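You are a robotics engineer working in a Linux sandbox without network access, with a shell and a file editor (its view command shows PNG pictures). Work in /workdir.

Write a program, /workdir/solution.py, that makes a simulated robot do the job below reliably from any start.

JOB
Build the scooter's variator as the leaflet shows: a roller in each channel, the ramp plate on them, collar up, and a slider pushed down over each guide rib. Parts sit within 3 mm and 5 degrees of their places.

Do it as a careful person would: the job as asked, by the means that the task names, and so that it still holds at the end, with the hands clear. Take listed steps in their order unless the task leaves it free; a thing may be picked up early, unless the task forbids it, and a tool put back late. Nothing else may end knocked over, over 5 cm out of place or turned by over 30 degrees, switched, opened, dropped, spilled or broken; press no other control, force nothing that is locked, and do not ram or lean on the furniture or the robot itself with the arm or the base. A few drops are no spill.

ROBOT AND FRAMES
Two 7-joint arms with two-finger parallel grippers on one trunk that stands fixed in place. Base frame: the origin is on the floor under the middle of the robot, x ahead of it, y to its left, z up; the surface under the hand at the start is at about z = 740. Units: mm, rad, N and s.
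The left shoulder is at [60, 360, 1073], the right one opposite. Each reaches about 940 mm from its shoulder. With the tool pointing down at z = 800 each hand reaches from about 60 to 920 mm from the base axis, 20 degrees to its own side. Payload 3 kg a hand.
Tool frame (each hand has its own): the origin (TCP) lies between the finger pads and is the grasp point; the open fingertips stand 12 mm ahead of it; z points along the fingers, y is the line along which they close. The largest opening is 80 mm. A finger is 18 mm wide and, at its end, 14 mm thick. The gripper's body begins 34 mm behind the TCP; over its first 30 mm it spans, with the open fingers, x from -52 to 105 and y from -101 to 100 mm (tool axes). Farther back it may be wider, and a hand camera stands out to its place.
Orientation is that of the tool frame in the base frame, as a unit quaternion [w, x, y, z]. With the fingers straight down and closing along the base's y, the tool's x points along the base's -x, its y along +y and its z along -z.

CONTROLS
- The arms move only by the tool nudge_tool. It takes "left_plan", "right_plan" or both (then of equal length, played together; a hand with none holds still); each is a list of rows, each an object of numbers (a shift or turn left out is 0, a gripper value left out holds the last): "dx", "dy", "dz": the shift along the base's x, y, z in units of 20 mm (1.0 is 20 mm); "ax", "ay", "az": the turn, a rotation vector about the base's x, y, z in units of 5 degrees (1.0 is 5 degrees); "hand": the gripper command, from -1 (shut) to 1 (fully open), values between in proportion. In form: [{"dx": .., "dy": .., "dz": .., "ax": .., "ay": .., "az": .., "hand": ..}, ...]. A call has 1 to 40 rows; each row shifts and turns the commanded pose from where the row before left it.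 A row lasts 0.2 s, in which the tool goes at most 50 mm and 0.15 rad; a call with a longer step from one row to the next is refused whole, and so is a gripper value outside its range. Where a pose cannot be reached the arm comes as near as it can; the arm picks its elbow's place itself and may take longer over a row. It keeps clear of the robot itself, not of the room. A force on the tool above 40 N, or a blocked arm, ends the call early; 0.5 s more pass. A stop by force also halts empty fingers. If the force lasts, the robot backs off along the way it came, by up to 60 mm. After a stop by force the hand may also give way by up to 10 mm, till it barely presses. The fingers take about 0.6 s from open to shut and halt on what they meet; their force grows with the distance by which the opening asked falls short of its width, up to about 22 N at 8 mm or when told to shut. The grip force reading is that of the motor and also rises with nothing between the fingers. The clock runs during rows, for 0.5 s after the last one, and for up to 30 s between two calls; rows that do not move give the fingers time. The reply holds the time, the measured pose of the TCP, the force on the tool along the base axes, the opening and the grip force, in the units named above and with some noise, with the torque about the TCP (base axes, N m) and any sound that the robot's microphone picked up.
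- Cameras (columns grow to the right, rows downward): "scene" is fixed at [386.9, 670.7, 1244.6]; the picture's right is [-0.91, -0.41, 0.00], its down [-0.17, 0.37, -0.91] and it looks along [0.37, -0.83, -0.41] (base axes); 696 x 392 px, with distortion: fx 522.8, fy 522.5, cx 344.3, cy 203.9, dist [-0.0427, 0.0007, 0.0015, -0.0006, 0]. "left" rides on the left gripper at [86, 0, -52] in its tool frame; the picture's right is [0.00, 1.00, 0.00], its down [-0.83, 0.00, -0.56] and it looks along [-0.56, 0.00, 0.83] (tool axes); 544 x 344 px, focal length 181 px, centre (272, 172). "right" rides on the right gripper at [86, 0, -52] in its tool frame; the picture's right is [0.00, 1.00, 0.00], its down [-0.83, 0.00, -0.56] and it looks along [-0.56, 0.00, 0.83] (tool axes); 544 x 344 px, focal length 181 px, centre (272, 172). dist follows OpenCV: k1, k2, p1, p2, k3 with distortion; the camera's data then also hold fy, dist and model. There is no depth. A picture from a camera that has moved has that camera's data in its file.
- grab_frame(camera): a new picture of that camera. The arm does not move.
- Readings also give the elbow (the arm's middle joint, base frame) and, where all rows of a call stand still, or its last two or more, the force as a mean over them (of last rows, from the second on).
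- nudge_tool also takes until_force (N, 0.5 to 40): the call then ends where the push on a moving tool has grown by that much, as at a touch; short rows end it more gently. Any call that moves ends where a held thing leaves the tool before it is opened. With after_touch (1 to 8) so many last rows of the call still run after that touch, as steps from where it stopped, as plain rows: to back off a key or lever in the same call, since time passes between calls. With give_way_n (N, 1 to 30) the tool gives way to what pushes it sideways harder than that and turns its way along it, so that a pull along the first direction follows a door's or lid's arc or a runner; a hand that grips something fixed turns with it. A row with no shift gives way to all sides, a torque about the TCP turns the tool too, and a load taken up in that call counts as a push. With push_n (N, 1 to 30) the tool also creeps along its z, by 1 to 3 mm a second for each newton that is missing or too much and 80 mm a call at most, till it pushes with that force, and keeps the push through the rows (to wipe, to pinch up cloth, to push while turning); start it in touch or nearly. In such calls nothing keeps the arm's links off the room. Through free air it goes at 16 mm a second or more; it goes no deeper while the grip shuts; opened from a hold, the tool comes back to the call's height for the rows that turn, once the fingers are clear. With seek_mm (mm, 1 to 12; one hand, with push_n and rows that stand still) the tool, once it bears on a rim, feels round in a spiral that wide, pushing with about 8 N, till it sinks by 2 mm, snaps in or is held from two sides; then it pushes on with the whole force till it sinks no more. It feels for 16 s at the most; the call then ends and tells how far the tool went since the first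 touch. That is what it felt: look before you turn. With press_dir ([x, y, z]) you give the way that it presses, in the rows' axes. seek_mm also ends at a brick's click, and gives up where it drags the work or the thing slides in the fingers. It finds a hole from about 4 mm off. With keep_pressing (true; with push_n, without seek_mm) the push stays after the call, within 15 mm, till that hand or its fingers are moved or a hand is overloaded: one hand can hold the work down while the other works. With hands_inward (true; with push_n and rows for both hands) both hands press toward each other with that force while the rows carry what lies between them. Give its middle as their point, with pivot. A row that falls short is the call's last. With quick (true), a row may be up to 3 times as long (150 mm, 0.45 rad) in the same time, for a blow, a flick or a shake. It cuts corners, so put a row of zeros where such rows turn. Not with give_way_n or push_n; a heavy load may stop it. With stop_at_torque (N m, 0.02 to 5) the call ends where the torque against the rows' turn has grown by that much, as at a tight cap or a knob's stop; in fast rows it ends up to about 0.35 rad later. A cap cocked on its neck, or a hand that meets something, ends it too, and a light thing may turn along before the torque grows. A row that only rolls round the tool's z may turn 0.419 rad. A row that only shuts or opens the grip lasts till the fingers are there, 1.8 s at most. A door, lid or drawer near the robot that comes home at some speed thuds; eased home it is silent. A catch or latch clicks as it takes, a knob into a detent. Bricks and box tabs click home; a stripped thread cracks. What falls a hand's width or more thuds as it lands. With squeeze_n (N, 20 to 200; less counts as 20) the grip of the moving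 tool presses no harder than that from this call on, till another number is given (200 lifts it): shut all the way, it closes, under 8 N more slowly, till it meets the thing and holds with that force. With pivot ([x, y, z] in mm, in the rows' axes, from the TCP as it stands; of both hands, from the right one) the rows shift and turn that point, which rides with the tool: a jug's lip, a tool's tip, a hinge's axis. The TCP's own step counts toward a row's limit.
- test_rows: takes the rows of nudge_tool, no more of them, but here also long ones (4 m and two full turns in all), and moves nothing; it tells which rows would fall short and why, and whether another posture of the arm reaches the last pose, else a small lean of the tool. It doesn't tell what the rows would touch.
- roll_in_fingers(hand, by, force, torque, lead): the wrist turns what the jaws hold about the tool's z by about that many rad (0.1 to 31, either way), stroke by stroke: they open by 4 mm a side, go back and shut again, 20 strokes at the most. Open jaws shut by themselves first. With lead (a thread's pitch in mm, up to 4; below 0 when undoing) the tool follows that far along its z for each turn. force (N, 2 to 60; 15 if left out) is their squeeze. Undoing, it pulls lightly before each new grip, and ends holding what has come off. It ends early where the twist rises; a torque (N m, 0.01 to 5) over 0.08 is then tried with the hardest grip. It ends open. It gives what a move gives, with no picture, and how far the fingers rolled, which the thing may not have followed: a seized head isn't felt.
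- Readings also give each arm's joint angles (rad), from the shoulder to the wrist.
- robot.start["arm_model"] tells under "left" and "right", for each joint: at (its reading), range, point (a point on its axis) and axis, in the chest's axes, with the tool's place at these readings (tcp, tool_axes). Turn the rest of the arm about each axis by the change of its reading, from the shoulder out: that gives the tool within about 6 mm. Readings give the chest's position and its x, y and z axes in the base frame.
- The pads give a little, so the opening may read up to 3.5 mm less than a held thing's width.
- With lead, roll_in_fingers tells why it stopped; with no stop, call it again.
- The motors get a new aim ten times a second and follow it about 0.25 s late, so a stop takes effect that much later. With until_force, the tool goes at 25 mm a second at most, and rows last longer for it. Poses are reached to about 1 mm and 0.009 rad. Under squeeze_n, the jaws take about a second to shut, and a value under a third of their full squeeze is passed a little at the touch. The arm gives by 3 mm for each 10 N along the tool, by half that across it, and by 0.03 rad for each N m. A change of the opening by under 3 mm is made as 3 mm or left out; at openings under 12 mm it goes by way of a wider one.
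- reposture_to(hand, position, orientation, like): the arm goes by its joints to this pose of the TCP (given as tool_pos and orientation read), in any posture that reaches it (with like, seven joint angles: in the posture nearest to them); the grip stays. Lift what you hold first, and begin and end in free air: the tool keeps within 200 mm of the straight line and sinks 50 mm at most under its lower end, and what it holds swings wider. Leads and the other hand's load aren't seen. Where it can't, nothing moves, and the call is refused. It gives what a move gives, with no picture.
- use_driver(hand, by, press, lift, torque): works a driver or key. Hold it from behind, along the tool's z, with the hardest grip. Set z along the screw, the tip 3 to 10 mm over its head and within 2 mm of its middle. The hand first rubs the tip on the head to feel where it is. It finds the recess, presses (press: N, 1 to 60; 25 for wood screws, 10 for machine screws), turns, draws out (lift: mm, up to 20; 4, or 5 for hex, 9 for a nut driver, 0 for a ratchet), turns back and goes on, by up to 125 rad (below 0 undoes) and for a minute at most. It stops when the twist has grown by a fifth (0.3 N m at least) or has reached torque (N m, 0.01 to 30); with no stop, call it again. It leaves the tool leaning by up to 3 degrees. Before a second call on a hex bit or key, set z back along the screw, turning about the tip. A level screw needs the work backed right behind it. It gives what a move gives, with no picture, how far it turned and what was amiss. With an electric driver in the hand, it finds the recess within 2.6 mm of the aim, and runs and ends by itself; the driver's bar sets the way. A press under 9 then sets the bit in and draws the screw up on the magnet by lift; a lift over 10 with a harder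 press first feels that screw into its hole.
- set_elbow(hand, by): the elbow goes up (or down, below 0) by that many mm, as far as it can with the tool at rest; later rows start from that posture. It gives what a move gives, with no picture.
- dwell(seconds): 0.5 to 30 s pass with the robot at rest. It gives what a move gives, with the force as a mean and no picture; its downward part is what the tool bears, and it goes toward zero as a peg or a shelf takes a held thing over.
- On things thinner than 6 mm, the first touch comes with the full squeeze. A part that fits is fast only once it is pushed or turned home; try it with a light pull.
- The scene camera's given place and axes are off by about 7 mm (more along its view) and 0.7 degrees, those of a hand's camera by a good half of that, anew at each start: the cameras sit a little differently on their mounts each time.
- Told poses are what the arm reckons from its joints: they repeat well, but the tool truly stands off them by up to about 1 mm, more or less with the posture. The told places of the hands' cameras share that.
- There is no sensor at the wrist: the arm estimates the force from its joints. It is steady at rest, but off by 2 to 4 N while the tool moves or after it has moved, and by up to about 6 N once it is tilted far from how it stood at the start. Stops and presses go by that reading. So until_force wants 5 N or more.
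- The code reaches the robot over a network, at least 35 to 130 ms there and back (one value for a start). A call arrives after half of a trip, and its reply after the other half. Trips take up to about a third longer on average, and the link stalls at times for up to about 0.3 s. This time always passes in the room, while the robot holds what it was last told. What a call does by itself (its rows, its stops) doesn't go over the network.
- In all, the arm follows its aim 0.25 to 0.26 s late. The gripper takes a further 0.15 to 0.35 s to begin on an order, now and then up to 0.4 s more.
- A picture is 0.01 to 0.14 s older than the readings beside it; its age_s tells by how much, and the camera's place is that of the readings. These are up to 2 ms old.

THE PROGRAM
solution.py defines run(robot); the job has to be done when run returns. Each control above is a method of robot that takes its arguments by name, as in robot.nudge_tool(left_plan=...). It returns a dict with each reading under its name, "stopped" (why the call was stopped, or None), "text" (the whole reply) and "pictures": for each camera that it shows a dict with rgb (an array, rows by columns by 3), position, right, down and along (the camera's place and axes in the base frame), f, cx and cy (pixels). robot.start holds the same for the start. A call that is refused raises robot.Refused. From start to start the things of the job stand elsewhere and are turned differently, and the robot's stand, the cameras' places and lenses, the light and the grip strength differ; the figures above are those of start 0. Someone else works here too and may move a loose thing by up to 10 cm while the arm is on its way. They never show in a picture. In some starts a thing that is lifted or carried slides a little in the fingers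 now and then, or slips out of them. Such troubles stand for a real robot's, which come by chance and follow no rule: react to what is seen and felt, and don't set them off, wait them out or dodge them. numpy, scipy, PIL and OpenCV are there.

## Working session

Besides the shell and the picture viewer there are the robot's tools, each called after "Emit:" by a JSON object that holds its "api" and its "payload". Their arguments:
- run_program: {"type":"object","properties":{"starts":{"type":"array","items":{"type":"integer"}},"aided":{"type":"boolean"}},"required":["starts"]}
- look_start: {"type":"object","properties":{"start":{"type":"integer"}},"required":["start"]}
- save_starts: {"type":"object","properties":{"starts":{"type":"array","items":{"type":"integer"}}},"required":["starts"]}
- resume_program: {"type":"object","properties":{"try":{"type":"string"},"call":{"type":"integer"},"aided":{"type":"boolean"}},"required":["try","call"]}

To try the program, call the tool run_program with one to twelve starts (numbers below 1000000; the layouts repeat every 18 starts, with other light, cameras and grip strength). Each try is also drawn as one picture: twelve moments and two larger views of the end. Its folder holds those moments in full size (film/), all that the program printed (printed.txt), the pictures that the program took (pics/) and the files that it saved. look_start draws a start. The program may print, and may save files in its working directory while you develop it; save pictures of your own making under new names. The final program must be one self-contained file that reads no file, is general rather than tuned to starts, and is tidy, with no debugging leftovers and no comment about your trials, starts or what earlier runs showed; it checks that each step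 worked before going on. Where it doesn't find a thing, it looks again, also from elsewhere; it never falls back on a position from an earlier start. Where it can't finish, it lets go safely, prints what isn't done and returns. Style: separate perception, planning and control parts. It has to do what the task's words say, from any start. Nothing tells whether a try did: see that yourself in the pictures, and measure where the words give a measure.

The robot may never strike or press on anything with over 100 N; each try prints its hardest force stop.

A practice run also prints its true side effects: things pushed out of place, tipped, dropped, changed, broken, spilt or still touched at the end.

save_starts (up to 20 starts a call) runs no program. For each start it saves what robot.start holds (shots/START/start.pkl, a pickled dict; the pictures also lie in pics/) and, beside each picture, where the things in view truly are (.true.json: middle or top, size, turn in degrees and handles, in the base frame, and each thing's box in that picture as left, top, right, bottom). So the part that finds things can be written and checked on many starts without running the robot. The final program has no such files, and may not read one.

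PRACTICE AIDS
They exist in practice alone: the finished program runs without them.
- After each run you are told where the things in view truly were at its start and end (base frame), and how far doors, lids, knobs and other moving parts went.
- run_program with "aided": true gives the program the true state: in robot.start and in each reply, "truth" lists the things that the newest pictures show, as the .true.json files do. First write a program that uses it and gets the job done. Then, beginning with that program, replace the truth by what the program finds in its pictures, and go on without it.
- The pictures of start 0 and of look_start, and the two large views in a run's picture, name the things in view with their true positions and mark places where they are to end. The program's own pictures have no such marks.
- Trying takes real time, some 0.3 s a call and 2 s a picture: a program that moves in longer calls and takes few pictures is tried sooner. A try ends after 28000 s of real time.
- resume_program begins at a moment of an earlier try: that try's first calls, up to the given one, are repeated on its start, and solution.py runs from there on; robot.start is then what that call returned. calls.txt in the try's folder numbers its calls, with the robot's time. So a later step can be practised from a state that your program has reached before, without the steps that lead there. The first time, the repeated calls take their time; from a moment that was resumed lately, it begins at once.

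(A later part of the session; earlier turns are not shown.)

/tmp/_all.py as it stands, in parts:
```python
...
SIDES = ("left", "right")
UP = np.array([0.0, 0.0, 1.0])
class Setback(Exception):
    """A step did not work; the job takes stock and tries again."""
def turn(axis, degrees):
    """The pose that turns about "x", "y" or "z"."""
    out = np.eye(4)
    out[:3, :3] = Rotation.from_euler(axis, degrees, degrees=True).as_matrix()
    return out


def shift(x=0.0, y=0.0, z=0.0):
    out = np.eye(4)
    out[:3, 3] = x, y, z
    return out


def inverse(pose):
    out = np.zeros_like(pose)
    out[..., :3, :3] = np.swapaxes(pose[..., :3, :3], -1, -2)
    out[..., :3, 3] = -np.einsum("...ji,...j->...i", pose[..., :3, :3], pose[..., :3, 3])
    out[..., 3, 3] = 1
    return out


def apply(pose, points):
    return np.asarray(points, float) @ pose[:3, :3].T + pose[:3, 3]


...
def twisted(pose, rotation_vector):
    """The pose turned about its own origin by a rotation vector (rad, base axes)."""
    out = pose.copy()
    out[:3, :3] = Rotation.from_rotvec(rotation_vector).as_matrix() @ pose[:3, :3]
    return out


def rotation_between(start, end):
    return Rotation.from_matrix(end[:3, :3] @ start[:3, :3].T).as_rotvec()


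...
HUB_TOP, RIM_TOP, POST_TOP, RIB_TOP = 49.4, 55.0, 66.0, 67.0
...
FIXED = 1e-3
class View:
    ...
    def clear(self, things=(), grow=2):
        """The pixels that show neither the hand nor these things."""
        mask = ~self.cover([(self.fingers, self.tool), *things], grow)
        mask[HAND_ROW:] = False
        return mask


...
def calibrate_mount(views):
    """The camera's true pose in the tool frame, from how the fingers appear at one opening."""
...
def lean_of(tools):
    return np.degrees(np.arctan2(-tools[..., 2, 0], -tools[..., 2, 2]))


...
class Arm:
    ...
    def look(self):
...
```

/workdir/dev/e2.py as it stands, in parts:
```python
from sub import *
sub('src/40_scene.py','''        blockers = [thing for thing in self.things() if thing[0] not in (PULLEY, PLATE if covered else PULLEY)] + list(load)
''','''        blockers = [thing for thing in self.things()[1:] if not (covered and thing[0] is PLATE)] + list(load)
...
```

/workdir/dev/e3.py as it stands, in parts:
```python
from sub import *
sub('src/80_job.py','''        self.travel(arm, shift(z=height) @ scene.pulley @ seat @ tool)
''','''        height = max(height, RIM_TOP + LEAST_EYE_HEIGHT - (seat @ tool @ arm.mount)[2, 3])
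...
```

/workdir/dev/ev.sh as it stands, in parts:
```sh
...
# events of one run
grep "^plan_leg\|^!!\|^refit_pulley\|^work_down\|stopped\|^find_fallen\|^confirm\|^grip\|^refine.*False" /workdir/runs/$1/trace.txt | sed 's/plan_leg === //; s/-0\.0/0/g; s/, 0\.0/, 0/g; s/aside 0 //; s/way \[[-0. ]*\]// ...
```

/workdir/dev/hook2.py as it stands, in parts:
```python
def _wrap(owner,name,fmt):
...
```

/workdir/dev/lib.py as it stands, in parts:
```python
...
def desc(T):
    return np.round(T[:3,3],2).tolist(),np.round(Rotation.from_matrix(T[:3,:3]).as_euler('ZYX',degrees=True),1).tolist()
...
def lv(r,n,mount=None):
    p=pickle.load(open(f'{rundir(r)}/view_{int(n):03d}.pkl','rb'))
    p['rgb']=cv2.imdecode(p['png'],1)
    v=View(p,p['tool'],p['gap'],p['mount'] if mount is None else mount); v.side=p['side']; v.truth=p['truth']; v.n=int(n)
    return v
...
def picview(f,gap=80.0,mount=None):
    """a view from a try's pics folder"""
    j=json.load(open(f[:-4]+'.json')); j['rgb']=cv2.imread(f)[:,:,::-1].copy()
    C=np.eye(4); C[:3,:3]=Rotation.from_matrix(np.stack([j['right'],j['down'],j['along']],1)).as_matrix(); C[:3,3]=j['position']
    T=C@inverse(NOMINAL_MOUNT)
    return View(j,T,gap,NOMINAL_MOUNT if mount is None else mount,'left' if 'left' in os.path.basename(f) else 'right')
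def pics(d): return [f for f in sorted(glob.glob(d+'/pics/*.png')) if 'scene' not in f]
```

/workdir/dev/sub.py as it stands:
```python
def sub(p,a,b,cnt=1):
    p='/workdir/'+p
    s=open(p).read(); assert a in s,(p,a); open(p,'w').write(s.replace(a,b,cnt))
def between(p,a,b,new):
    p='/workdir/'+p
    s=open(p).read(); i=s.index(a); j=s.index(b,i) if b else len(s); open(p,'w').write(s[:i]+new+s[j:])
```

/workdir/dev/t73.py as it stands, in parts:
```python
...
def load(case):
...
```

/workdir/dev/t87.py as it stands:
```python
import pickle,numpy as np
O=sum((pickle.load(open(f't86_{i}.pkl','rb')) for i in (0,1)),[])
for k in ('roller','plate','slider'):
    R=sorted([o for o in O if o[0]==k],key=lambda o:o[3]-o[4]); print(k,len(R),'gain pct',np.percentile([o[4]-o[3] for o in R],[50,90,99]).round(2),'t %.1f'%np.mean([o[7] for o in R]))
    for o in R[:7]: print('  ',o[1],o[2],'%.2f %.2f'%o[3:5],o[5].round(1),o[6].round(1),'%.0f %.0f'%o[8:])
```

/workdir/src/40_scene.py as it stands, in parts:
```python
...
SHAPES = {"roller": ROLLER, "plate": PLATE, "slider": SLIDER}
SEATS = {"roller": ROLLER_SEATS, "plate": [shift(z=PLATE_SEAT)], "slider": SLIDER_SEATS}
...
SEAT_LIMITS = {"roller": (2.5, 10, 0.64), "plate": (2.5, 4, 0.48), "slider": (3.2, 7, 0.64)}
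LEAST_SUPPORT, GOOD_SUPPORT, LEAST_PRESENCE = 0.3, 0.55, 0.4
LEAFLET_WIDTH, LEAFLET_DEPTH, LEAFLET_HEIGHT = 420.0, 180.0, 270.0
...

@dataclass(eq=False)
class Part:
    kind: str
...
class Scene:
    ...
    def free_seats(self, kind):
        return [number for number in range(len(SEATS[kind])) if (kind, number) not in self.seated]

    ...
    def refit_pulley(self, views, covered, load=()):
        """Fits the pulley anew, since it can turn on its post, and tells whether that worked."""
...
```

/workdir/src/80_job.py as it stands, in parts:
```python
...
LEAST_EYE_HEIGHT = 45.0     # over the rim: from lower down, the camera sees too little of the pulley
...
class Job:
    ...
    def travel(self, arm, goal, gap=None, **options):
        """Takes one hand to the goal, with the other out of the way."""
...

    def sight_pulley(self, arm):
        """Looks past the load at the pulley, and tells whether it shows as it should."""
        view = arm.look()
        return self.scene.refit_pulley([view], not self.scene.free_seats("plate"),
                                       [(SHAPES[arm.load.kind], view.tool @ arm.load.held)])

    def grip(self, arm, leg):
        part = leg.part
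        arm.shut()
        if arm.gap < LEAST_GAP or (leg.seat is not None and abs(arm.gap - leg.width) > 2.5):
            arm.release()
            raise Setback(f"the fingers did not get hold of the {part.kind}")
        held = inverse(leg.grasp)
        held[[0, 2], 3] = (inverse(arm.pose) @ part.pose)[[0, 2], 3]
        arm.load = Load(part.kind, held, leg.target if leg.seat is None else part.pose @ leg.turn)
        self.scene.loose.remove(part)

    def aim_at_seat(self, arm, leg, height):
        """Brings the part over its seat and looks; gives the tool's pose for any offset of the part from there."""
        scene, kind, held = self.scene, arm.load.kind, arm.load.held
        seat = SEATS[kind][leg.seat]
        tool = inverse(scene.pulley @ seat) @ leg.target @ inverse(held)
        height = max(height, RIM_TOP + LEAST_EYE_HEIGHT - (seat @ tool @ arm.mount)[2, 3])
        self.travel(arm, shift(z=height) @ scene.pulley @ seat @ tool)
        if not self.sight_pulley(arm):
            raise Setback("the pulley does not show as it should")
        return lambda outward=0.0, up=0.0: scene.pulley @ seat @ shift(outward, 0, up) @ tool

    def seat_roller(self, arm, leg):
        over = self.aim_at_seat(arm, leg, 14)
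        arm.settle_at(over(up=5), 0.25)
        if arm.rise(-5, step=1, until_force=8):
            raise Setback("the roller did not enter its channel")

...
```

```bash
cd /workdir; python - <<'E'
import sys; sys.path.insert(0,'dev')
from sub import *
sub('src/40_scene.py','''LEAST_SUPPORT, GOOD_SUPPORT, LEAST_PRESENCE''','''# How a part can slide in the fingers, in the tool's axes, and what gain in support proves that it has.
HELD_PLAY = {"roller": ((1.5, 0.3, 5, FIXED, 12, FIXED), 0.2), "plate": ((2, 0.3, 5, 2, 6, 12), 0.04),
             "slider": ((3, 0.3, 5, FIXED, 12, FIXED), 0.15)}
LEAST_SUPPORT, GOOD_SUPPORT, LEAST_PRESENCE''')
sub('src/40_scene.py','''@dataclass(eq=False)
class Part:''','''def locate_held(kind, held, view):
    """A held part's pose in the tool frame, which stays as given unless the view shows that the part has slid."""
    shape, expected, (play, proof) = SHAPES[kind], view.tool @ held, HELD_PLAY[kind]
    firm = fit_shape(shape, expected, [view], np.ones(6), frame=view.tool)
    starts = [shift(z=-drop) @ twisted(expected, np.radians(angle) * axis)
              for drop in (0, 2, 4, 6) for angle in range(-20, 21, 4) for axis in (UP, view.tool[:3, 1])]
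    slid = max((fit_shape(shape, expected, [view], play, (3, 2, 1.5, 1.5), frame=view.tool, start=start)
                for start in starts), key=lambda fit: fit.support)
    return inverse(view.tool) @ slid.pose if slid.support > max(firm.support + proof, LEAST_PRESENCE) else held


@dataclass(eq=False)
class Part:''')
E
cd dev; cat > t86.py <<'E'
from lib import *
import time
FITS=[];_f=fit_shape
def fit_shape(*a,**k):
    r=_f(*a,**k); FITS.append(r); return r
def refit_held(kind, held, view):
    FITS.clear(); h=locate_held(kind,held,view)
    return FITS[0],max(FITS[1:],key=lambda f:f.support)
if __name__=='__main__':
  out=[]
  files=sorted(glob.glob('/workdir/runs/03[4-9]*/held_*.pkl'))[int(sys.argv[1])::2]
  for f in files:
    d=os.path.dirname(f); r=os.path.basename(d)[1:3]+'_'+d.split('start')[1]; n=int(f[-7:-4]); H=pickle.load(open(f,'rb'))
    v=lv(r,n); t=time.time(); a,b=refit_held(H['kind'],H['held'],v)
    E=v.tool@H['held']; dp=(inverse(v.tool)@b.pose-H['held'])[:3,3]; dr=np.degrees(rotation_between(E,b.pose)@v.tool[:3,:3])
    out.append((H['kind'],r,n,a.support,b.support,dp,dr,time.time()-t,a.length,b.length,desc(inverse(v.tool)@a.pose)[0]-H['held'][:3,3]))
  pickle.dump(out,open(f't86_{sys.argv[1]}.pkl','wb'))
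E
sed -i "s/'%.0f %.0f'%o\[8:\]/'%.0f %.0f'%o[8:10],'firm',o[10].round(1)/" t87.py
(timeout 560 python t86.py 0 & timeout 560 python t86.py 1; wait); python t87.py
cat > t88.py <<'E'
exec(open('t86.py').read().split("if __name__")[0])
def mounts(d):
    V=[picview(f,79.9) for f in pics(d)[2:10]]
    return {s:calibrate_mount([v for v in V if v.side==s])[0] for s in SIDES}
for d,ns in (('040_start201',(336,352,408)),('041_start219',(376,392,457))):
    d='/workdir/runs/'+d; M=mounts(d)
    for n in ns:
        v=picview(f'{d}/pics/{n}_right.png',26.9,M['right'])
        held=inverse(v.tool)@shift(*apply(v.tool,(1.0*(lean_of(v.tool)>3),0,18)))@turn('z',60)
        a,b=refit_held('plate',held,v); print(n,'%.2f %.2f'%(a.support,b.support),desc(a.pose),desc(b.pose))
E
python t88.py
```

```text
roller 175 gain pct [0.04 0.09 0.26] t 0.1Traceback (most recent call last):
  File "/workdir/dev/t86.py", line 14, in <module>
    v=lv(r,n); t=time.time(); a,b=refit_held(H['kind'],H['held'],v)
                                  ~~~~~~~~~~^^^^^^^^^^^^^^^^^^^^^^^
  File "/workdir/dev/t86.py", line 8, in refit_held
    return FITS[0],max(FITS[1:],key=lambda f:f.support)
           ~~~~^^^
IndexError: list index out of range
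Traceback (most recent call last):
  File "/workdir/dev/t86.py", line 14, in <module>
    v=lv(r,n); t=time.time(); a,b=refit_held(H['kind'],H['held'],v)
                                  ~~~~~~~~~~^^^^^^^^^^^^^^^^^^^^^^^
  File "/workdir/dev/t86.py", line 8, in refit_held
    return FITS[0],max(FITS[1:],key=lambda f:f.support)
           ~~~~^^^
IndexError: list index out of range
Traceback (most recent call last):
  File "/workdir/dev/t87.py", line 5, in <module>
    for o in R[:7]: print('  ',o[1],o[2],'%.2f %.2f'%o[3:5],o[5].round(1),o[6].round(1),'%.0f %.0f'%o[8:10],'firm',o[10].round(1))
                                                                                                                   ~^^^^
IndexError: tuple index out of range
Traceback (most recent call last):
  File "/workdir/dev/t88.py", line 10, in <module>
    a,b=refit_held('plate',held,v); print(n,'%.2f %.2f'%(a.support,b.support),desc(a.pose),desc(b.pose))
        ~~~~~~~~~~^^^^^^^^^^^^^^^^
  File "<string>", line 8, in refit_held
IndexError: list index out of range
```

```bash
cd /workdir/dev; sed -i 's/^def refit_held/import lib; lib.fit_shape=fit_shape\ndef refit_held/' t86.py
(timeout 560 python t86.py 0 & timeout 560 python t86.py 1; wait); python t87.py; python t88.py
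```

```text
roller 175 gain pct [0.01 0.05 0.28] t 0.4
   39_136 146 0.29 0.76 [ 0.7 -0.4  4. ] [ 0. -0. -0.] 21 74 firm [ 0.1 -0.5 -0.2]
   39_126 123 0.16 0.63 [0.5 0.  2.5] [0. 0. 0.] 9 38 firm [1.  0.1 1. ]
   39_127 89 0.51 0.72 [-0.2  0.1 -0.4] [ 0.  0. -0.] 41 37 firm [-0.2 -0.8 -0.5]
   39_127 140 0.50 0.63 [ 0.8 -0.   4.1] [ 0.  0. -0.] 55 81 firm [-0.3 -0.1 -0.3]
   34_101 243 0.60 0.71 [-0.4  0.3  6.3] [ 0. -0.  0.] 62 89 firm [-1.   0.3  0.7]
   35_124 167 0.68 0.76 [-0.3 -0.2  1.8] [-0. -0. -0.] 81 92 firm [-0.  -0.2  1.5]
   35_112 151 0.76 0.85 [-2.9 -0.   1.6] [ 0.  0. -0.] 82 91 firm [-1.8 -0.1  0.9]
plate 29 gain pct [0.   0.01 0.05] t 0.8
   35_121 279 0.47 0.52 [ 0.2 -0.  -0.2] [ 0.1 -2.9 -0.2] 290 331 firm [ 0.1  0.  -0.5]
   34_108 302 0.62 0.65 [-1.  -0.1  0.4] [-0.1  0.2 -1.1] 369 383 firm [-0.3 -0.   0.2]
   39_135 222 0.66 0.67 [ 0.2 -0.1 -0.1] [ 0.1 -0.2  0.1] 409 420 firm [-0.3 -0.2  0.1]
   35_116 245 0.59 0.60 [ 0.1 -0.1  0. ] [-0.1 -0.3 -0.1] 383 387 firm [ 0.2 -0.1 -0. ]
   39_125 236 0.70 0.70 [-0.4  0.   0. ] [-0.1 -0.5 -0.2] 481 483 firm [-0.4  0.  -0. ]
   39_126 256 0.84 0.84 [-0.1  0.  -0. ] [0.2 0.2 0. ] 553 555 firm [-0.1  0.  -0. ]
   39_131 223 0.65 0.65 [ 0.   0.  -0.4] [ 0.3 -0.6  0.2] 418 418 firm [ 0.   0.  -0.4]
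slider 95 gain pct [0.   0.02 0.51] t 0.5
   35_117 424 0.23 0.82 [4.1 0.1 1.1] [-0.   1.5  0. ] 38 161 firm [-0.3 -0.1 -0. ]
   35_117 355 0.37 0.87 [5.2 0.1 1.6] [ 0.   1.7 -0. ] 64 180 firm [0.7 0.1 0.6]
   35_117 278 0.45 0.81 [4.2 0.1 2.2] [ 0.  -1.1  0. ] 110 209 firm [ 0.3  0.2 -0.3]
   35_124 262 0.40 0.63 [-0.1 -0.2  3.7] [ 0.   0.8 -0. ] 94 157 firm [-0.2 -0.2 -0.4]
   35_115 323 0.77 0.83 [ 0.6 -0.  -0.6] [-0.  -1.2  0. ] 160 171 firm [ 0.5 -0.  -0.6]
   39_130 283 0.40 0.44 [ 2.  -0.4 -1.3] [-0.  2.  0.] 119 133 firm [ 0.  -0.  -0.2]
   34_101 452 0.65 0.68 [ 0.8  0.  -1.3] [ 0.  13.7  0. ] 100 102 firm [-0.2  0.   0.2]
336 0.25 0.76 ([769.54, -47.81, 851.76], [59.4, -1.0, -0.1]) ([769.97, -48.44, 847.11], [60.6, -0.4, -0.4])
352 0.24 0.75 ([770.18, -48.02, 837.29], [61.2, 0.8, -1.7]) ([770.5, -48.47, 831.98], [60.1, -0.3, 0.2])
408 0.74 0.74 ([771.26, -47.81, 851.96], [59.8, 0.0, 0.2]) ([771.26, -47.82, 851.96], [59.8, 0.0, 0.2])
376 0.70 0.70 ([769.26, -49.27, 851.69], [60.0, -0.1, -0.4]) ([769.27, -49.22, 851.68], [60.0, -0.1, -0.4])
392 0.31 0.75 ([770.5, -48.78, 833.54], [62.7, 3.6, 3.1]) ([770.57, -48.8, 829.86], [65.9, 0.1, -0.1])
457 0.73 0.73 ([769.14, -48.95, 851.8], [59.9, 0.3, -0.3]) ([769.15, -48.93, 851.79], [59.9, 0.3, -0.3])
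```

```bash
cd /workdir; python - <<'E'
import sys; sys.path.insert(0,'dev')
from sub import *
between('src/40_scene.py','# How a part can slide in the fingers','LEAST_SUPPORT, GOOD_SUPPORT','''# How far a part can slide and turn between the fingers, along and about the tool's axes.
HELD_PLAY = {"roller": (1.5, 0.3, 5, FIXED, 12, FIXED), "plate": (2, 0.3, 5, 2, 6, 12),
             "slider": (3, 0.3, 5, FIXED, 12, FIXED)}
''')
sub('src/40_scene.py','''    shape, expected, (play, proof) = SHAPES[kind], view.tool @ held, HELD_PLAY[kind]
''','''    shape, expected = SHAPES[kind], view.tool @ held
''')
sub('src/40_scene.py','''    slid = max((fit_shape(shape, expected, [view], play, (3, 2, 1.5, 1.5), frame=view.tool, start=start)
''','''    slid = max((fit_shape(shape, expected, [view], HELD_PLAY[kind], (3, 2, 1.5, 1.5), frame=view.tool, start=start)
''')
sub('src/40_scene.py','slid.support > max(firm.support + proof, LEAST_PRESENCE)','slid.support > max(firm.support + 0.2, GOOD_SUPPORT)')
between('src/80_job.py','    def sight_pulley','    def grip','''    def sight_pulley(self, arm):
        """Looks at the load, which may have slid, and past it at the pulley; tells if that shows as it should."""
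        view, load = arm.look(), arm.load
        load.held = locate_held(load.kind, load.held, view)
        return self.scene.refit_pulley([view], not self.scene.free_seats("plate"),
                                       [(SHAPES[load.kind], view.tool @ load.held)])

''')
between('src/80_job.py','    def aim_at_seat','    def seat_roller','''    def aim_at_seat(self, arm, leg, height):
        """Brings the part over its seat and looks; gives the tool's pose for any offset of the part from there."""
        scene, load, seat = self.scene, arm.load, SEATS[arm.load.kind][leg.seat]
        release = inverse(scene.pulley @ seat) @ leg.target

        def over(outward=0.0, up=0.0):
            return scene.pulley @ seat @ shift(outward, 0, up) @ release @ inverse(load.held)

        eye_height = (over() @ arm.mount - scene.pulley)[2, 3] - RIM_TOP
        self.travel(arm, over(up=max(height, LEAST_EYE_HEIGHT - eye_height)))
        if not self.sight_pulley(arm):
            raise Setback("the pulley does not show as it should")
        return over

''')
E
cat >> dev/hook2.py <<'E'
_wrap(None,'locate_held',lambda r,k,h,v:None if r is h else f'SLID {k} {(r-h)[:3,3].round(1)} {np.degrees(rotation_between(h,r)).round(1)}')
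_wrap(None,'calibrate_wood',lambda r,v:f'{v.side} {r.round(3)}')
E
sed -i 's/\^work_down\\|/^work_down\\|^locate_held\\|/' dev/ev.sh dev/sum.sh
./build.sh "MOST_IN_A_ROW=8"; awk 'length>120{print FILENAME":"FNR": "$0}' src/*.py
```

```text
2202 solution.py
```

Emit:
{"api": "run_program", "payload": {"starts": [214,1067,1062,1109,1056,1038,1032,1086,1077,1096,1019,1104], "aided": true}}

```text
start 214: the program ran to its end; ended at 1005 s after 473 calls; force stops 0; side effects: none; picture: runs/048_start214/film.png
truly, at the start (base frame, mm): roller weight middle [799.0, 255.0, 768.0], turned -90.0 degrees; roller weight middle [799.0, 200.0, 768.0], turned -90.0 degrees; roller weight middle [799.0, 145.0, 768.0], turned -90.0 degrees; roller weight middle [719.0, 255.0, 768.0], turned -90.0 degrees; roller weight middle [719.0, 200.0, 768.0], turned -90.0 degrees; roller weight middle [719.0, 145.0, 768.0], turned -90.0 degrees; ramp plate middle [804.0, -115.0, 771.0], turned -50.0 degrees; guide slider middle [869.0, 41.0, 762.0], turned -125.0 degrees; guide slider middle [825.0, -207.0, 762.0], turned 69.0 degrees; guide slider middle [599.0, -55.0, 762.0], turned -27.0 degrees; variator pulley middle [769.0, 50.0, 799.0], turned -90.0 degrees; variator board middle [744.0, 50.0, 780.0], turned -90.0 degrees
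truly, at the end (base frame, mm): ramp plate middle [769.0, 49.0, 814.0], turned -90.0 degrees; guide slider middle [788.0, 17.0, 810.0], turned -61.0 degrees; guide slider middle [788.0, 82.0, 810.0], turned 61.0 degrees; guide slider middle [732.0, 50.0, 810.0], turned 179.0 degrees
Setback: the slider is no longer where it was.
The variator is built.
calls 473 real 1033 cpu 183

start 1067: the program ran to its end; ended at 722 s after 363 calls; force stops 0; side effects: none; picture: runs/048_start1067/film.png
truly, at the start (base frame, mm): roller weight middle [799.0, 255.0, 768.0], turned -90.0 degrees; roller weight middle [799.0, 200.0, 768.0], turned -90.0 degrees; roller weight middle [799.0, 145.0, 768.0], turned -90.0 degrees; roller weight middle [719.0, 255.0, 768.0], turned -90.0 degrees; roller weight middle [719.0, 200.0, 768.0], turned -90.0 degrees; roller weight middle [719.0, 145.0, 768.0], turned -90.0 degrees; ramp plate middle [804.0, -115.0, 771.0], turned -50.0 degrees; guide slider middle [618.0, -189.0, 762.0], turned 178.0 degrees; guide slider middle [636.0, 212.0, 762.0], turned 104.0 degrees; guide slider middle [760.0, -248.0, 746.0], turned 123.0 degrees; variator pulley middle [769.0, 50.0, 799.0], turned -90.0 degrees; variator board middle [744.0, 50.0, 780.0], turned -90.0 degrees
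truly, at the end (base frame, mm): ramp plate middle [769.0, 50.0, 814.0], turned -90.0 degrees; guide slider middle [731.0, 50.0, 810.0], turned 180.0 degrees; guide slider middle [788.0, 83.0, 810.0], turned 60.0 degrees; guide slider middle [789.0, 17.0, 810.0], turned -60.0 degrees
The variator is built.
calls 363 real 819 cpu 117

start 1062: the program ran to its end; ended at 739 s after 364 calls; force stops 0; side effects: none; picture: runs/048_start1062/film.png
truly, at the start (base frame, mm): roller weight middle [799.0, 155.0, 768.0], turned -90.0 degrees; roller weight middle [799.0, 100.0, 768.0], turned -90.0 degrees; roller weight middle [799.0, 45.0, 768.0], turned -90.0 degrees; roller weight middle [719.0, 155.0, 768.0], turned -90.0 degrees; roller weight middle [719.0, 100.0, 768.0], turned -90.0 degrees; roller weight middle [719.0, 45.0, 768.0], turned -90.0 degrees; ramp plate middle [804.0, -215.0, 771.0], turned -50.0 degrees; guide slider middle [762.0, 84.0, 762.0], turned 179.0 degrees; guide slider middle [860.0, -117.0, 762.0], turned 4.0 degrees; guide slider middle [620.0, -4.0, 762.0], turned -111.0 degrees; variator pulley middle [769.0, -50.0, 799.0], turned -90.0 degrees; variator board middle [744.0, -50.0, 780.0], turned -90.0 degrees
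truly, at the end (base frame, mm): ramp plate middle [769.0, -49.0, 814.0], turned 25.0 degrees; guide slider middle [791.0, -18.0, 810.0], turned 56.0 degrees; guide slider middle [785.0, -84.0, 810.0], turned -65.0 degrees; guide slider middle [732.0, -46.0, 810.0], turned 175.0 degrees
The variator is built.
calls 364 real 856 cpu 110

start 1109: the program ran to its end; ended at 915 s after 443 calls; force stops 0; side effects: none; picture: runs/048_start1109/film.png
truly, at the start (base frame, mm): roller weight middle [799.0, 155.0, 768.0], turned -90.0 degrees; roller weight middle [799.0, 100.0, 768.0], turned -90.0 degrees; roller weight middle [799.0, 45.0, 768.0], turned -90.0 degrees; roller weight middle [719.0, 155.0, 768.0], turned -90.0 degrees; roller weight middle [719.0, 100.0, 768.0], turned -90.0 degrees; roller weight middle [719.0, 45.0, 768.0], turned -90.0 degrees; ramp plate middle [804.0, -215.0, 771.0], turned -50.0 degrees; guide slider middle [628.0, -40.0, 762.0], turned 155.0 degrees; guide slider middle [860.0, -20.0, 762.0], turned -97.0 degrees; guide slider middle [639.0, -173.0, 762.0], turned -102.0 degrees; variator pulley middle [769.0, -50.0, 799.0], turned -90.0 degrees; variator board middle [744.0, -50.0, 780.0], turned -90.0 degrees
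truly, at the end (base frame, mm): ramp plate middle [769.0, -50.0, 814.0], turned -91.0 degrees; guide slider middle [730.0, -50.0, 810.0], turned 180.0 degrees; guide slider middle [788.0, -17.0, 810.0], turned 60.0 degrees; guide slider middle [787.0, -83.0, 810.0], turned -60.0 degrees
The variator is built.
calls 443 real 946 cpu 146

start 1056: the program ran to its end; ended at 745 s after 366 calls; force stops 0; side effects: none; picture: runs/048_start1056/film.png
truly, at the start (base frame, mm): roller weight middle [799.0, 155.0, 768.0], turned -90.0 degrees; roller weight middle [799.0, 100.0, 768.0], turned -90.0 degrees; roller weight middle [799.0, 45.0, 768.0], turned -90.0 degrees; roller weight middle [719.0, 155.0, 768.0], turned -90.0 degrees; roller weight middle [719.0, 100.0, 768.0], turned -90.0 degrees; roller weight middle [719.0, 45.0, 768.0], turned -90.0 degrees; ramp plate middle [804.0, -215.0, 771.0], turned -50.0 degrees; guide slider middle [868.0, 69.0, 762.0], turned 10.0 degrees; guide slider middle [721.0, -187.0, 762.0], turned -164.0 degrees; guide slider middle [821.0, -308.0, 762.0], turned -154.0 degrees; variator pulley middle [769.0, -50.0, 799.0], turned -90.0 degrees; variator board middle [744.0, -50.0, 780.0], turned -90.0 degrees
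truly, at the end (base frame, mm): ramp plate middle [769.0, -50.0, 814.0], turned 151.0 degrees; guide slider middle [788.0, -16.0, 810.0], turned 61.0 degrees; guide slider middle [788.0, -82.0, 810.0], turned -59.0 degrees; guide slider middle [731.0, -50.0, 810.0], turned -180.0 degrees
The variator is built.
calls 366 real 909 cpu 135

start 1038: the program ran to its end; ended at 716 s after 363 calls; force stops 0; side effects: none; picture: runs/048_start1038/film.png
truly, at the start (base frame, mm): roller weight middle [799.0, 155.0, 768.0], turned -90.0 degrees; roller weight middle [799.0, 100.0, 768.0], turned -90.0 degrees; roller weight middle [799.0, 45.0, 768.0], turned -90.0 degrees; roller weight middle [719.0, 155.0, 768.0], turned -90.0 degrees; roller weight middle [719.0, 100.0, 768.0], turned -90.0 degrees; roller weight middle [719.0, 45.0, 768.0], turned -90.0 degrees; ramp plate middle [804.0, -215.0, 771.0], turned -50.0 degrees; guide slider middle [868.0, 69.0, 762.0], turned 10.0 degrees; guide slider middle [721.0, -187.0, 762.0], turned -164.0 degrees; guide slider middle [821.0, -308.0, 762.0], turned -154.0 degrees; variator pulley middle [769.0, -50.0, 799.0], turned -90.0 degrees; variator board middle [744.0, -50.0, 780.0], turned -90.0 degrees
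truly, at the end (base frame, mm): ramp plate middle [769.0, -50.0, 814.0], turned 148.0 degrees; guide slider middle [789.0, -17.0, 810.0], turned 59.0 degrees; guide slider middle [787.0, -83.0, 810.0], turned -62.0 degrees; guide slider middle [732.0, -49.0, 810.0], turned 178.0 degrees
The variator is built.
calls 363 real 820 cpu 108

start 1032: the program ran to its end; ended at 723 s after 366 calls; force stops 0; side effects: none; picture: runs/048_start1032/film.png
truly, at the start (base frame, mm): roller weight middle [799.0, 155.0, 768.0], turned -90.0 degrees; roller weight middle [799.0, 100.0, 768.0], turned -90.0 degrees; roller weight middle [799.0, 45.0, 768.0], turned -90.0 degrees; roller weight middle [719.0, 155.0, 768.0], turned -90.0 degrees; roller weight middle [719.0, 100.0, 768.0], turned -90.0 degrees; roller weight middle [719.0, 45.0, 768.0], turned -90.0 degrees; ramp plate middle [804.0, -215.0, 771.0], turned -50.0 degrees; guide slider middle [691.0, -53.0, 762.0], turned 130.0 degrees; guide slider middle [621.0, 117.0, 762.0], turned -10.0 degrees; guide slider middle [619.0, -312.0, 762.0], turned -130.0 degrees; variator pulley middle [769.0, -50.0, 799.0], turned -90.0 degrees; variator board middle [744.0, -50.0, 780.0], turned -90.0 degrees
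truly, at the end (base frame, mm): roller weight middle [747.0, -35.0, 798.0], turned -33.0 degrees; roller weight middle [791.0, -38.0, 798.0], turned 29.0 degrees; roller weight middle [745.0, -62.0, 798.0], turned -153.0 degrees; roller weight middle [791.0, -64.0, 798.0], turned 147.0 degrees; roller weight middle [769.0, -24.0, 798.0], turned -92.0 degrees; roller weight middle [767.0, -76.0, 798.0], turned -92.0 degrees; ramp plate middle [769.0, -50.0, 814.0], turned -93.0 degrees; guide slider middle [731.0, -48.0, 810.0], turned 177.0 degrees; guide slider middle [790.0, -18.0, 810.0], turned 57.0 degrees; guide slider middle [786.0, -83.0, 810.0], turned -64.0 degrees
The variator is built.
calls 366 real 826 cpu 107

start 1086: the program ran to its end; ended at 678 s after 338 calls; force stops 0; side effects: none; picture: runs/048_start1086/film.png
truly, at the start (base frame, mm): roller weight middle [799.0, 155.0, 768.0], turned -90.0 degrees; roller weight middle [799.0, 100.0, 768.0], turned -90.0 degrees; roller weight middle [799.0, 45.0, 768.0], turned -90.0 degrees; roller weight middle [719.0, 155.0, 768.0], turned -90.0 degrees; roller weight middle [719.0, 100.0, 768.0], turned -90.0 degrees; roller weight middle [719.0, 45.0, 768.0], turned -90.0 degrees; ramp plate middle [804.0, -215.0, 771.0], turned -50.0 degrees; guide slider middle [691.0, -53.0, 762.0], turned 130.0 degrees; guide slider middle [621.0, 117.0, 762.0], turned -10.0 degrees; guide slider middle [619.0, -312.0, 762.0], turned -130.0 degrees; variator pulley middle [769.0, -50.0, 799.0], turned -90.0 degrees; variator board middle [744.0, -50.0, 780.0], turned -90.0 degrees
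truly, at the end (base frame, mm): roller weight middle [747.0, -38.0, 798.0], turned -30.0 degrees; roller weight middle [747.0, -63.0, 798.0], turned -149.0 degrees; roller weight middle [792.0, -63.0, 798.0], turned -29.0 degrees; roller weight middle [769.0, -76.0, 798.0], turned -89.0 degrees; roller weight middle [770.0, -24.0, 798.0], turned -90.0 degrees; roller weight middle [792.0, -37.0, 798.0], turned -150.0 degrees; ramp plate middle [769.0, -50.0, 814.0], turned 150.0 degrees; guide slider middle [731.0, -50.0, 810.0], turned -179.0 degrees; guide slider middle [787.0, -17.0, 810.0], turned 60.0 degrees; guide slider middle [788.0, -82.0, 810.0], turned -59.0 degrees
The variator is built.
calls 338 real 800 cpu 99

start 1077: the program ran to its end; ended at 693 s after 369 calls; force stops 0; side effects: none; picture: runs/048_start1077/film.png
truly, at the start (base frame, mm): roller weight middle [799.0, 55.0, 768.0], turned -90.0 degrees; roller weight middle [799.0, 0.0, 768.0], turned -90.0 degrees; roller weight middle [799.0, -55.0, 768.0], turned -90.0 degrees; roller weight middle [719.0, 55.0, 768.0], turned -90.0 degrees; roller weight middle [719.0, 0.0, 768.0], turned -90.0 degrees; roller weight middle [719.0, -55.0, 768.0], turned -90.0 degrees; ramp plate middle [804.0, -315.0, 771.0], turned -50.0 degrees; guide slider middle [686.0, -102.0, 762.0], turned -46.0 degrees; guide slider middle [662.0, -164.0, 762.0], turned 121.0 degrees; guide slider middle [632.0, -332.0, 762.0], turned -29.0 degrees
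truly, at the end (base frame, mm): roller weight middle [747.0, -163.0, 798.0], turned -150.0 degrees; ramp plate middle [769.0, -150.0, 814.0], turned -91.0 degrees; guide slider middle [788.0, -117.0, 810.0], turned 60.0 degrees; guide slider middle [731.0, -149.0, 810.0], turned 179.0 degrees; guide slider middle [788.0, -183.0, 810.0], turned -61.0 degrees
The variator is built.
calls 369 real 785 cpu 105

start 1096: the program ran to its end; ended at 1061 s after 510 calls; force stops 0; side effects: none; picture: runs/048_start1096/film.png
truly, at the start (base frame, mm): roller weight middle [799.0, 255.0, 768.0], turned -90.0 degrees; roller weight middle [799.0, 200.0, 768.0], turned -90.0 degrees; roller weight middle [799.0, 145.0, 768.0], turned -90.0 degrees; roller weight middle [719.0, 255.0, 768.0], turned -90.0 degrees; roller weight middle [719.0, 200.0, 768.0], turned -90.0 degrees; roller weight middle [719.0, 145.0, 768.0], turned -90.0 degrees; ramp plate middle [804.0, -115.0, 771.0], turned -50.0 degrees; guide slider middle [869.0, 42.0, 762.0], turned -125.0 degrees; guide slider middle [825.0, -207.0, 762.0], turned 69.0 degrees; guide slider middle [599.0, -55.0, 762.0], turned -27.0 degrees; variator pulley middle [769.0, 50.0, 799.0], turned -90.0 degrees
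truly, at the end (base frame, mm): ramp plate middle [769.0, 50.0, 814.0], turned -91.0 degrees; guide slider middle [788.0, 16.0, 810.0], turned -62.0 degrees; guide slider middle [731.0, 50.0, 810.0], turned 178.0 degrees; guide slider middle [789.0, 83.0, 810.0], turned 59.0 degrees
Setback: the plate slipped out of the fingers.
Setback: the slider is no longer where it was.
The variator is built.
calls 510 real 1065 cpu 181

start 1019: the program ran to its end; ended at 1012 s after 480 calls; force stops 0; side effects: none; picture: runs/048_start1019/film.png
truly, at the start (base frame, mm): roller weight middle [799.0, 155.0, 768.0], turned -90.0 degrees; roller weight middle [799.0, 100.0, 768.0], turned -90.0 degrees; roller weight middle [799.0, 45.0, 768.0], turned -90.0 degrees; roller weight middle [719.0, 155.0, 768.0], turned -90.0 degrees; roller weight middle [719.0, 100.0, 768.0], turned -90.0 degrees; roller weight middle [719.0, 45.0, 768.0], turned -90.0 degrees; ramp plate middle [804.0, -215.0, 771.0], turned -50.0 degrees; guide slider middle [628.0, -40.0, 762.0], turned 155.0 degrees; guide slider middle [860.0, -20.0, 762.0], turned -97.0 degrees; guide slider middle [639.0, -173.0, 762.0], turned -102.0 degrees; variator pulley middle [769.0, -50.0, 799.0], turned -90.0 degrees; variator board middle [744.0, -50.0, 780.0], turned -90.0 degrees
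truly, at the end (base frame, mm): ramp plate middle [769.0, -50.0, 814.0], turned 150.0 degrees; guide slider middle [730.0, -50.0, 810.0], turned -179.0 degrees; guide slider middle [788.0, -16.0, 810.0], turned 61.0 degrees; guide slider middle [788.0, -82.0, 810.0], turned -61.0 degrees
Setback: the hand touched something on its way down to the slider.
The variator is built.
calls 480 real 1082 cpu 182

start 1104: the program ran to its end; ended at 751 s after 379 calls; force stops 0; side effects: none; picture: runs/048_start1104/film.png
truly, at the start (base frame, mm): roller weight middle [799.0, 155.0, 768.0], turned -90.0 degrees; roller weight middle [799.0, 100.0, 768.0], turned -90.0 degrees; roller weight middle [799.0, 45.0, 768.0], turned -90.0 degrees; roller weight middle [719.0, 155.0, 768.0], turned -90.0 degrees; roller weight middle [719.0, 100.0, 768.0], turned -90.0 degrees; roller weight middle [719.0, 45.0, 768.0], turned -90.0 degrees; ramp plate middle [804.0, -215.0, 771.0], turned -50.0 degrees; guide slider middle [691.0, -53.0, 762.0], turned 130.0 degrees; guide slider middle [621.0, 117.0, 762.0], turned -10.0 degrees; guide slider middle [619.0, -312.0, 762.0], turned -130.0 degrees; variator pulley middle [769.0, -50.0, 799.0], turned -90.0 degrees; variator board middle [744.0, -50.0, 780.0], turned -90.0 degrees
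truly, at the end (base frame, mm): ramp plate middle [769.0, -50.0, 814.0], turned 151.0 degrees; guide slider middle [732.0, -51.0, 810.0], turned -180.0 degrees
The variator is built.
calls 379 real 832 cpu 109
```

```bash
cd /workdir; for s in 1062 1032 1038; do echo "## $s"; grep "^plan_leg\|^refit_pulley\|^work_down\|^locate_held" runs/048_start$s/trace.txt | sed 's/plan_leg === //; s/-0\.0/0/g; s/, 0\.0/, 0/g; s/aside 0 //; s/way \[[-0. ]*\]//; s/from (.*) seat/seat/; s/refit_pulley True/   /' | cut -c1-90; done; grep -h "^locate_held" runs/048*/trace.txt
```

```text
## 1062
roller left w14 seat 4 cost 8.9 lean -0->15 target [793. -63. 804.]  (4.7s)
    ([769.1, -49.6, 754.2], [60.2, 0, 0]) sup 0.64 (1.9s)
roller right w14 seat 3 cost 11.6 lean 25->-0 target [769. -77. 805.]  (2.7s)
    ([768.9, -49.2, 754.7], [59.9, 0, 0]) sup 0.66 (1.5s)
roller left w14 seat 1 cost 9.0 lean 10->-0 target [745. -35. 804.]  (2.2s)
    ([769.3, -49.7, 754.1], [60.1, 0, 0]) sup 0.70 (1.7s)
roller right w14 seat 0 cost 10.2 lean 10->-0 target [769. -22. 805.]  (1.9s)
    ([768.6, -49.5, 754.8], [60.0, 0, 0]) sup 0.59 (1.8s)
roller left w14 seat 2 cost 10.6 lean -0->-10 target [745. -63. 807.]  (1.6s)
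    ([768.7, -49.7, 754.1], [60.2, 0, 0]) sup 0.67 (1.8s)
roller right w14 seat 5 cost 9.8 lean 0->-0 target [793. -36. 805.]  
    ([768.2, -49.8, 754.6], [55.3, 0, 0]) sup 0.57 (1.9s)
    ([768.1, -49.8, 754.4], [55.3, 0, 0]) sup 0.69 (3.6s)
plate right w28 seat 0 cost 4.9 lean 0->-0 target [768. -50. 807.]  
    ([768.4, -49.3, 754.2], [55.0, 0, 0]) sup 0.54 (1.8s)
work_down True [ 0.3 -0.1  0.2] 
    ([768.7, -48.8, 754.0], [55.1, 0, 0]) sup 0.62 (4.6s)
slider right w17 seat 2 cost 8.4 lean -15->-15 target [785. -84. 810.]  
    ([768.2, -48.5, 753.7], [55.1, 0, 0]) sup 0.73 (2.3s)
work_down True [-0.   0.2  0.7] 
slider right w17 seat 1 cost 6.0 lean -0->-0 target [730. -45. 810.]  
    ([768.1, -49.4, 754.1], [55.1, 0, 0]) sup 0.73 (2.4s)
work_down True [ 1.2  0.2 -0.8] 
slider left w12 seat None cost 10.2 lean -0->-0 target [616. -10. 762.]  (9.1s)
slider right w17 seat 0 cost 6.1 lean 8->7 target [790. -18. 810.]  
    ([768.5, -49.2, 754.3], [55.6, 0, 0]) sup 0.65 (2.6s)
work_down True [ 0.2 -0.5  0.7] 
    ([768.9, -49.2, 754.4], [55.3, 0, 0]) sup 0.69 (4.9s)
## 1032
roller left w14 seat 5 cost 10.2 lean 0->20 target [792. -36. 805.]  (3.8s)
    ([768.4, -51.0, 754.4], [60.2, 0, 0]) sup 0.70 (2.0s)
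    ([768.5, -50.8, 754.8], [60.0, 0, 0]) sup 0.67 (3.7s)
roller left w14 seat 2 cost 10.1 lean 5->-10 target [745. -65. 805.]  (3.6s)
    ([768.2, -50.9, 754.5], [59.9, 0, 0]) sup 0.73 (1.8s)
roller right w14 seat 4 cost 11.9 lean 25->-0 target [792. -65. 805.]  (2.9s)
    ([768.4, -50.1, 755.0], [58.0, 0, 0]) sup 0.67 (1.9s)
roller right w14 seat 0 cost 10.7 lean 5->-5 target [769. -22. 806.]  (1.9s)
    ([768.2, -49.8, 754.9], [57.9, 0, 0]) sup 0.64 (1.7s)
roller left w14 seat 1 cost 9.6 lean 0->5 target [745. -35. 806.]  
    ([768.1, -51.2, 754.4], [58.0, 0, 0]) sup 0.74 (1.6s)
roller right w14 seat 3 cost 9.3 lean -0->-0 target [767. -79. 805.]  
    ([768.3, -49.9, 754.7], [57.9, 0, 0]) sup 0.68 (1.8s)
    ([768.1, -49.6, 754.6], [58.0, 0, 0]) sup 0.74 (3.7s)
plate right w28 seat 0 cost 4.9 lean -0->0 target [768. -50. 807.]  
    ([768.5, -49.8, 754.4], [57.7, 0, 0]) sup 0.60 (1.7s)
work_down True [ 0.8 -0.1 -0.2] 
    ([768.6, -49.6, 754.5], [57.4, 0, 0]) sup 0.64 (4.2s)
slider right w17 seat 1 cost 9.7 lean -15->-15 target [730. -48. 811.]  
    ([768.9, -49.6, 754.3], [57.4, 0, 0]) sup 0.70 (2.4s)
work_down True [ 0.1 -0.  -0.3] 
slider right w17 seat 0 cost 6.1 lean 8->7 target [790. -17. 811.]  
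    ([769.0, -50.1, 754.2], [57.0, 0, 0]) sup 0.63 (2.7s)
work_down True [-0.5  0.3  0.6] 
    ([768.8, -50.1, 754.3], [56.7, 0, 0]) sup 0.65 (4.5s)
slider right w17 seat 2 cost 5.0 lean -0->0 target [786. -84. 810.]  
    ([768.6, -49.1, 753.5], [56.4, 0, 0]) sup 0.67 (2.5s)
work_down True [0.2 0.4 0.6] 
    ([768.2, -49.1, 754.7], [57.8, 0, 0]) sup 0.63 (4.8s)
## 1038
roller left w14 seat 4 cost 8.9 lean -0->15 target [793. -64. 805.]  (3.9s)
    ([768.9, -50.4, 755.1], [59.9, 0, 0]) sup 0.71 
    ([769.0, -50.7, 755.2], [59.5, 0, 0]) sup 0.72 (3.5s)
roller right w14 seat 3 cost 11.7 lean 25->0 target [769. -78. 806.]  (3.2s)
    ([769.0, -49.8, 754.2], [59.5, 0, 0]) sup 0.74 (1.7s)
roller left w14 seat 0 cost 10.1 lean 0->10 target [769. -22. 806.]  (2.9s)
    ([769.1, -50.5, 755.0], [59.5, 0, 0]) sup 0.65 (1.8s)
roller right w14 seat 5 cost 11.3 lean 10->5 target [793. -37. 807.]  (2.2s)
    ([769.1, -50.4, 754.3], [59.6, 0, 0]) sup 0.72 (1.8s)
roller left w14 seat 1 cost 10.8 lean 10->5 target [745. -36. 805.]  
    ([769.2, -51.0, 755.1], [59.5, 0, 0]) sup 0.72 (1.9s)
roller right w14 seat 2 cost 9.3 lean 0->0 target [745. -65. 806.]  
    ([769.1, -50.2, 754.2], [59.6, 0, 0]) sup 0.77 (1.8s)
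    ([768.9, -50.6, 754.1], [59.7, 0, 0]) sup 0.81 (3.6s)
plate right w28 seat 0 cost 4.9 lean -0->-0 target [769. -51. 807.]  
    ([769.2, -50.1, 754.3], [59.7, 0, 0]) sup 0.72 (1.9s)
work_down True [ 0.8 -0.1 -0.2] 
    ([769.3, -50.0, 753.8], [59.7, 0, 0]) sup 0.71 (4.4s)
slider right w17 seat 2 cost 5.1 lean 0->0 target [788. -83. 810.]  
    ([768.9, -49.5, 753.6], [59.3, 0, 0]) sup 0.74 (2.0s)
work_down True [-0.4  0.4 -0.7] 
slider right w17 seat 1 cost 5.0 lean -0->-0 target [731. -49. 810.]  
    ([769.1, -50.0, 754.3], [59.5, 0, 0]) sup 0.76 (2.5s)
work_down True [ 1.2  0.1 -1.3] 
slider left w17 seat None cost 16.2 lean 30->30 target [616. -10. 763.]  (9.2s)
slider right w17 seat 0 cost 6.1 lean 7->7 target [789. -17. 810.]  
    ([769.3, -49.8, 753.8], [59.3, 0, 0]) sup 0.70 (2.6s)
work_down True [ 0.3 -0.4 -0.5] 
    ([769.2, -50.0, 753.8], [58.5, 0, 0]) sup 0.77 (5.1s)
locate_held SLID plate [0.3 0.1 3.8] [-0.   0.4 -0.6] 
```

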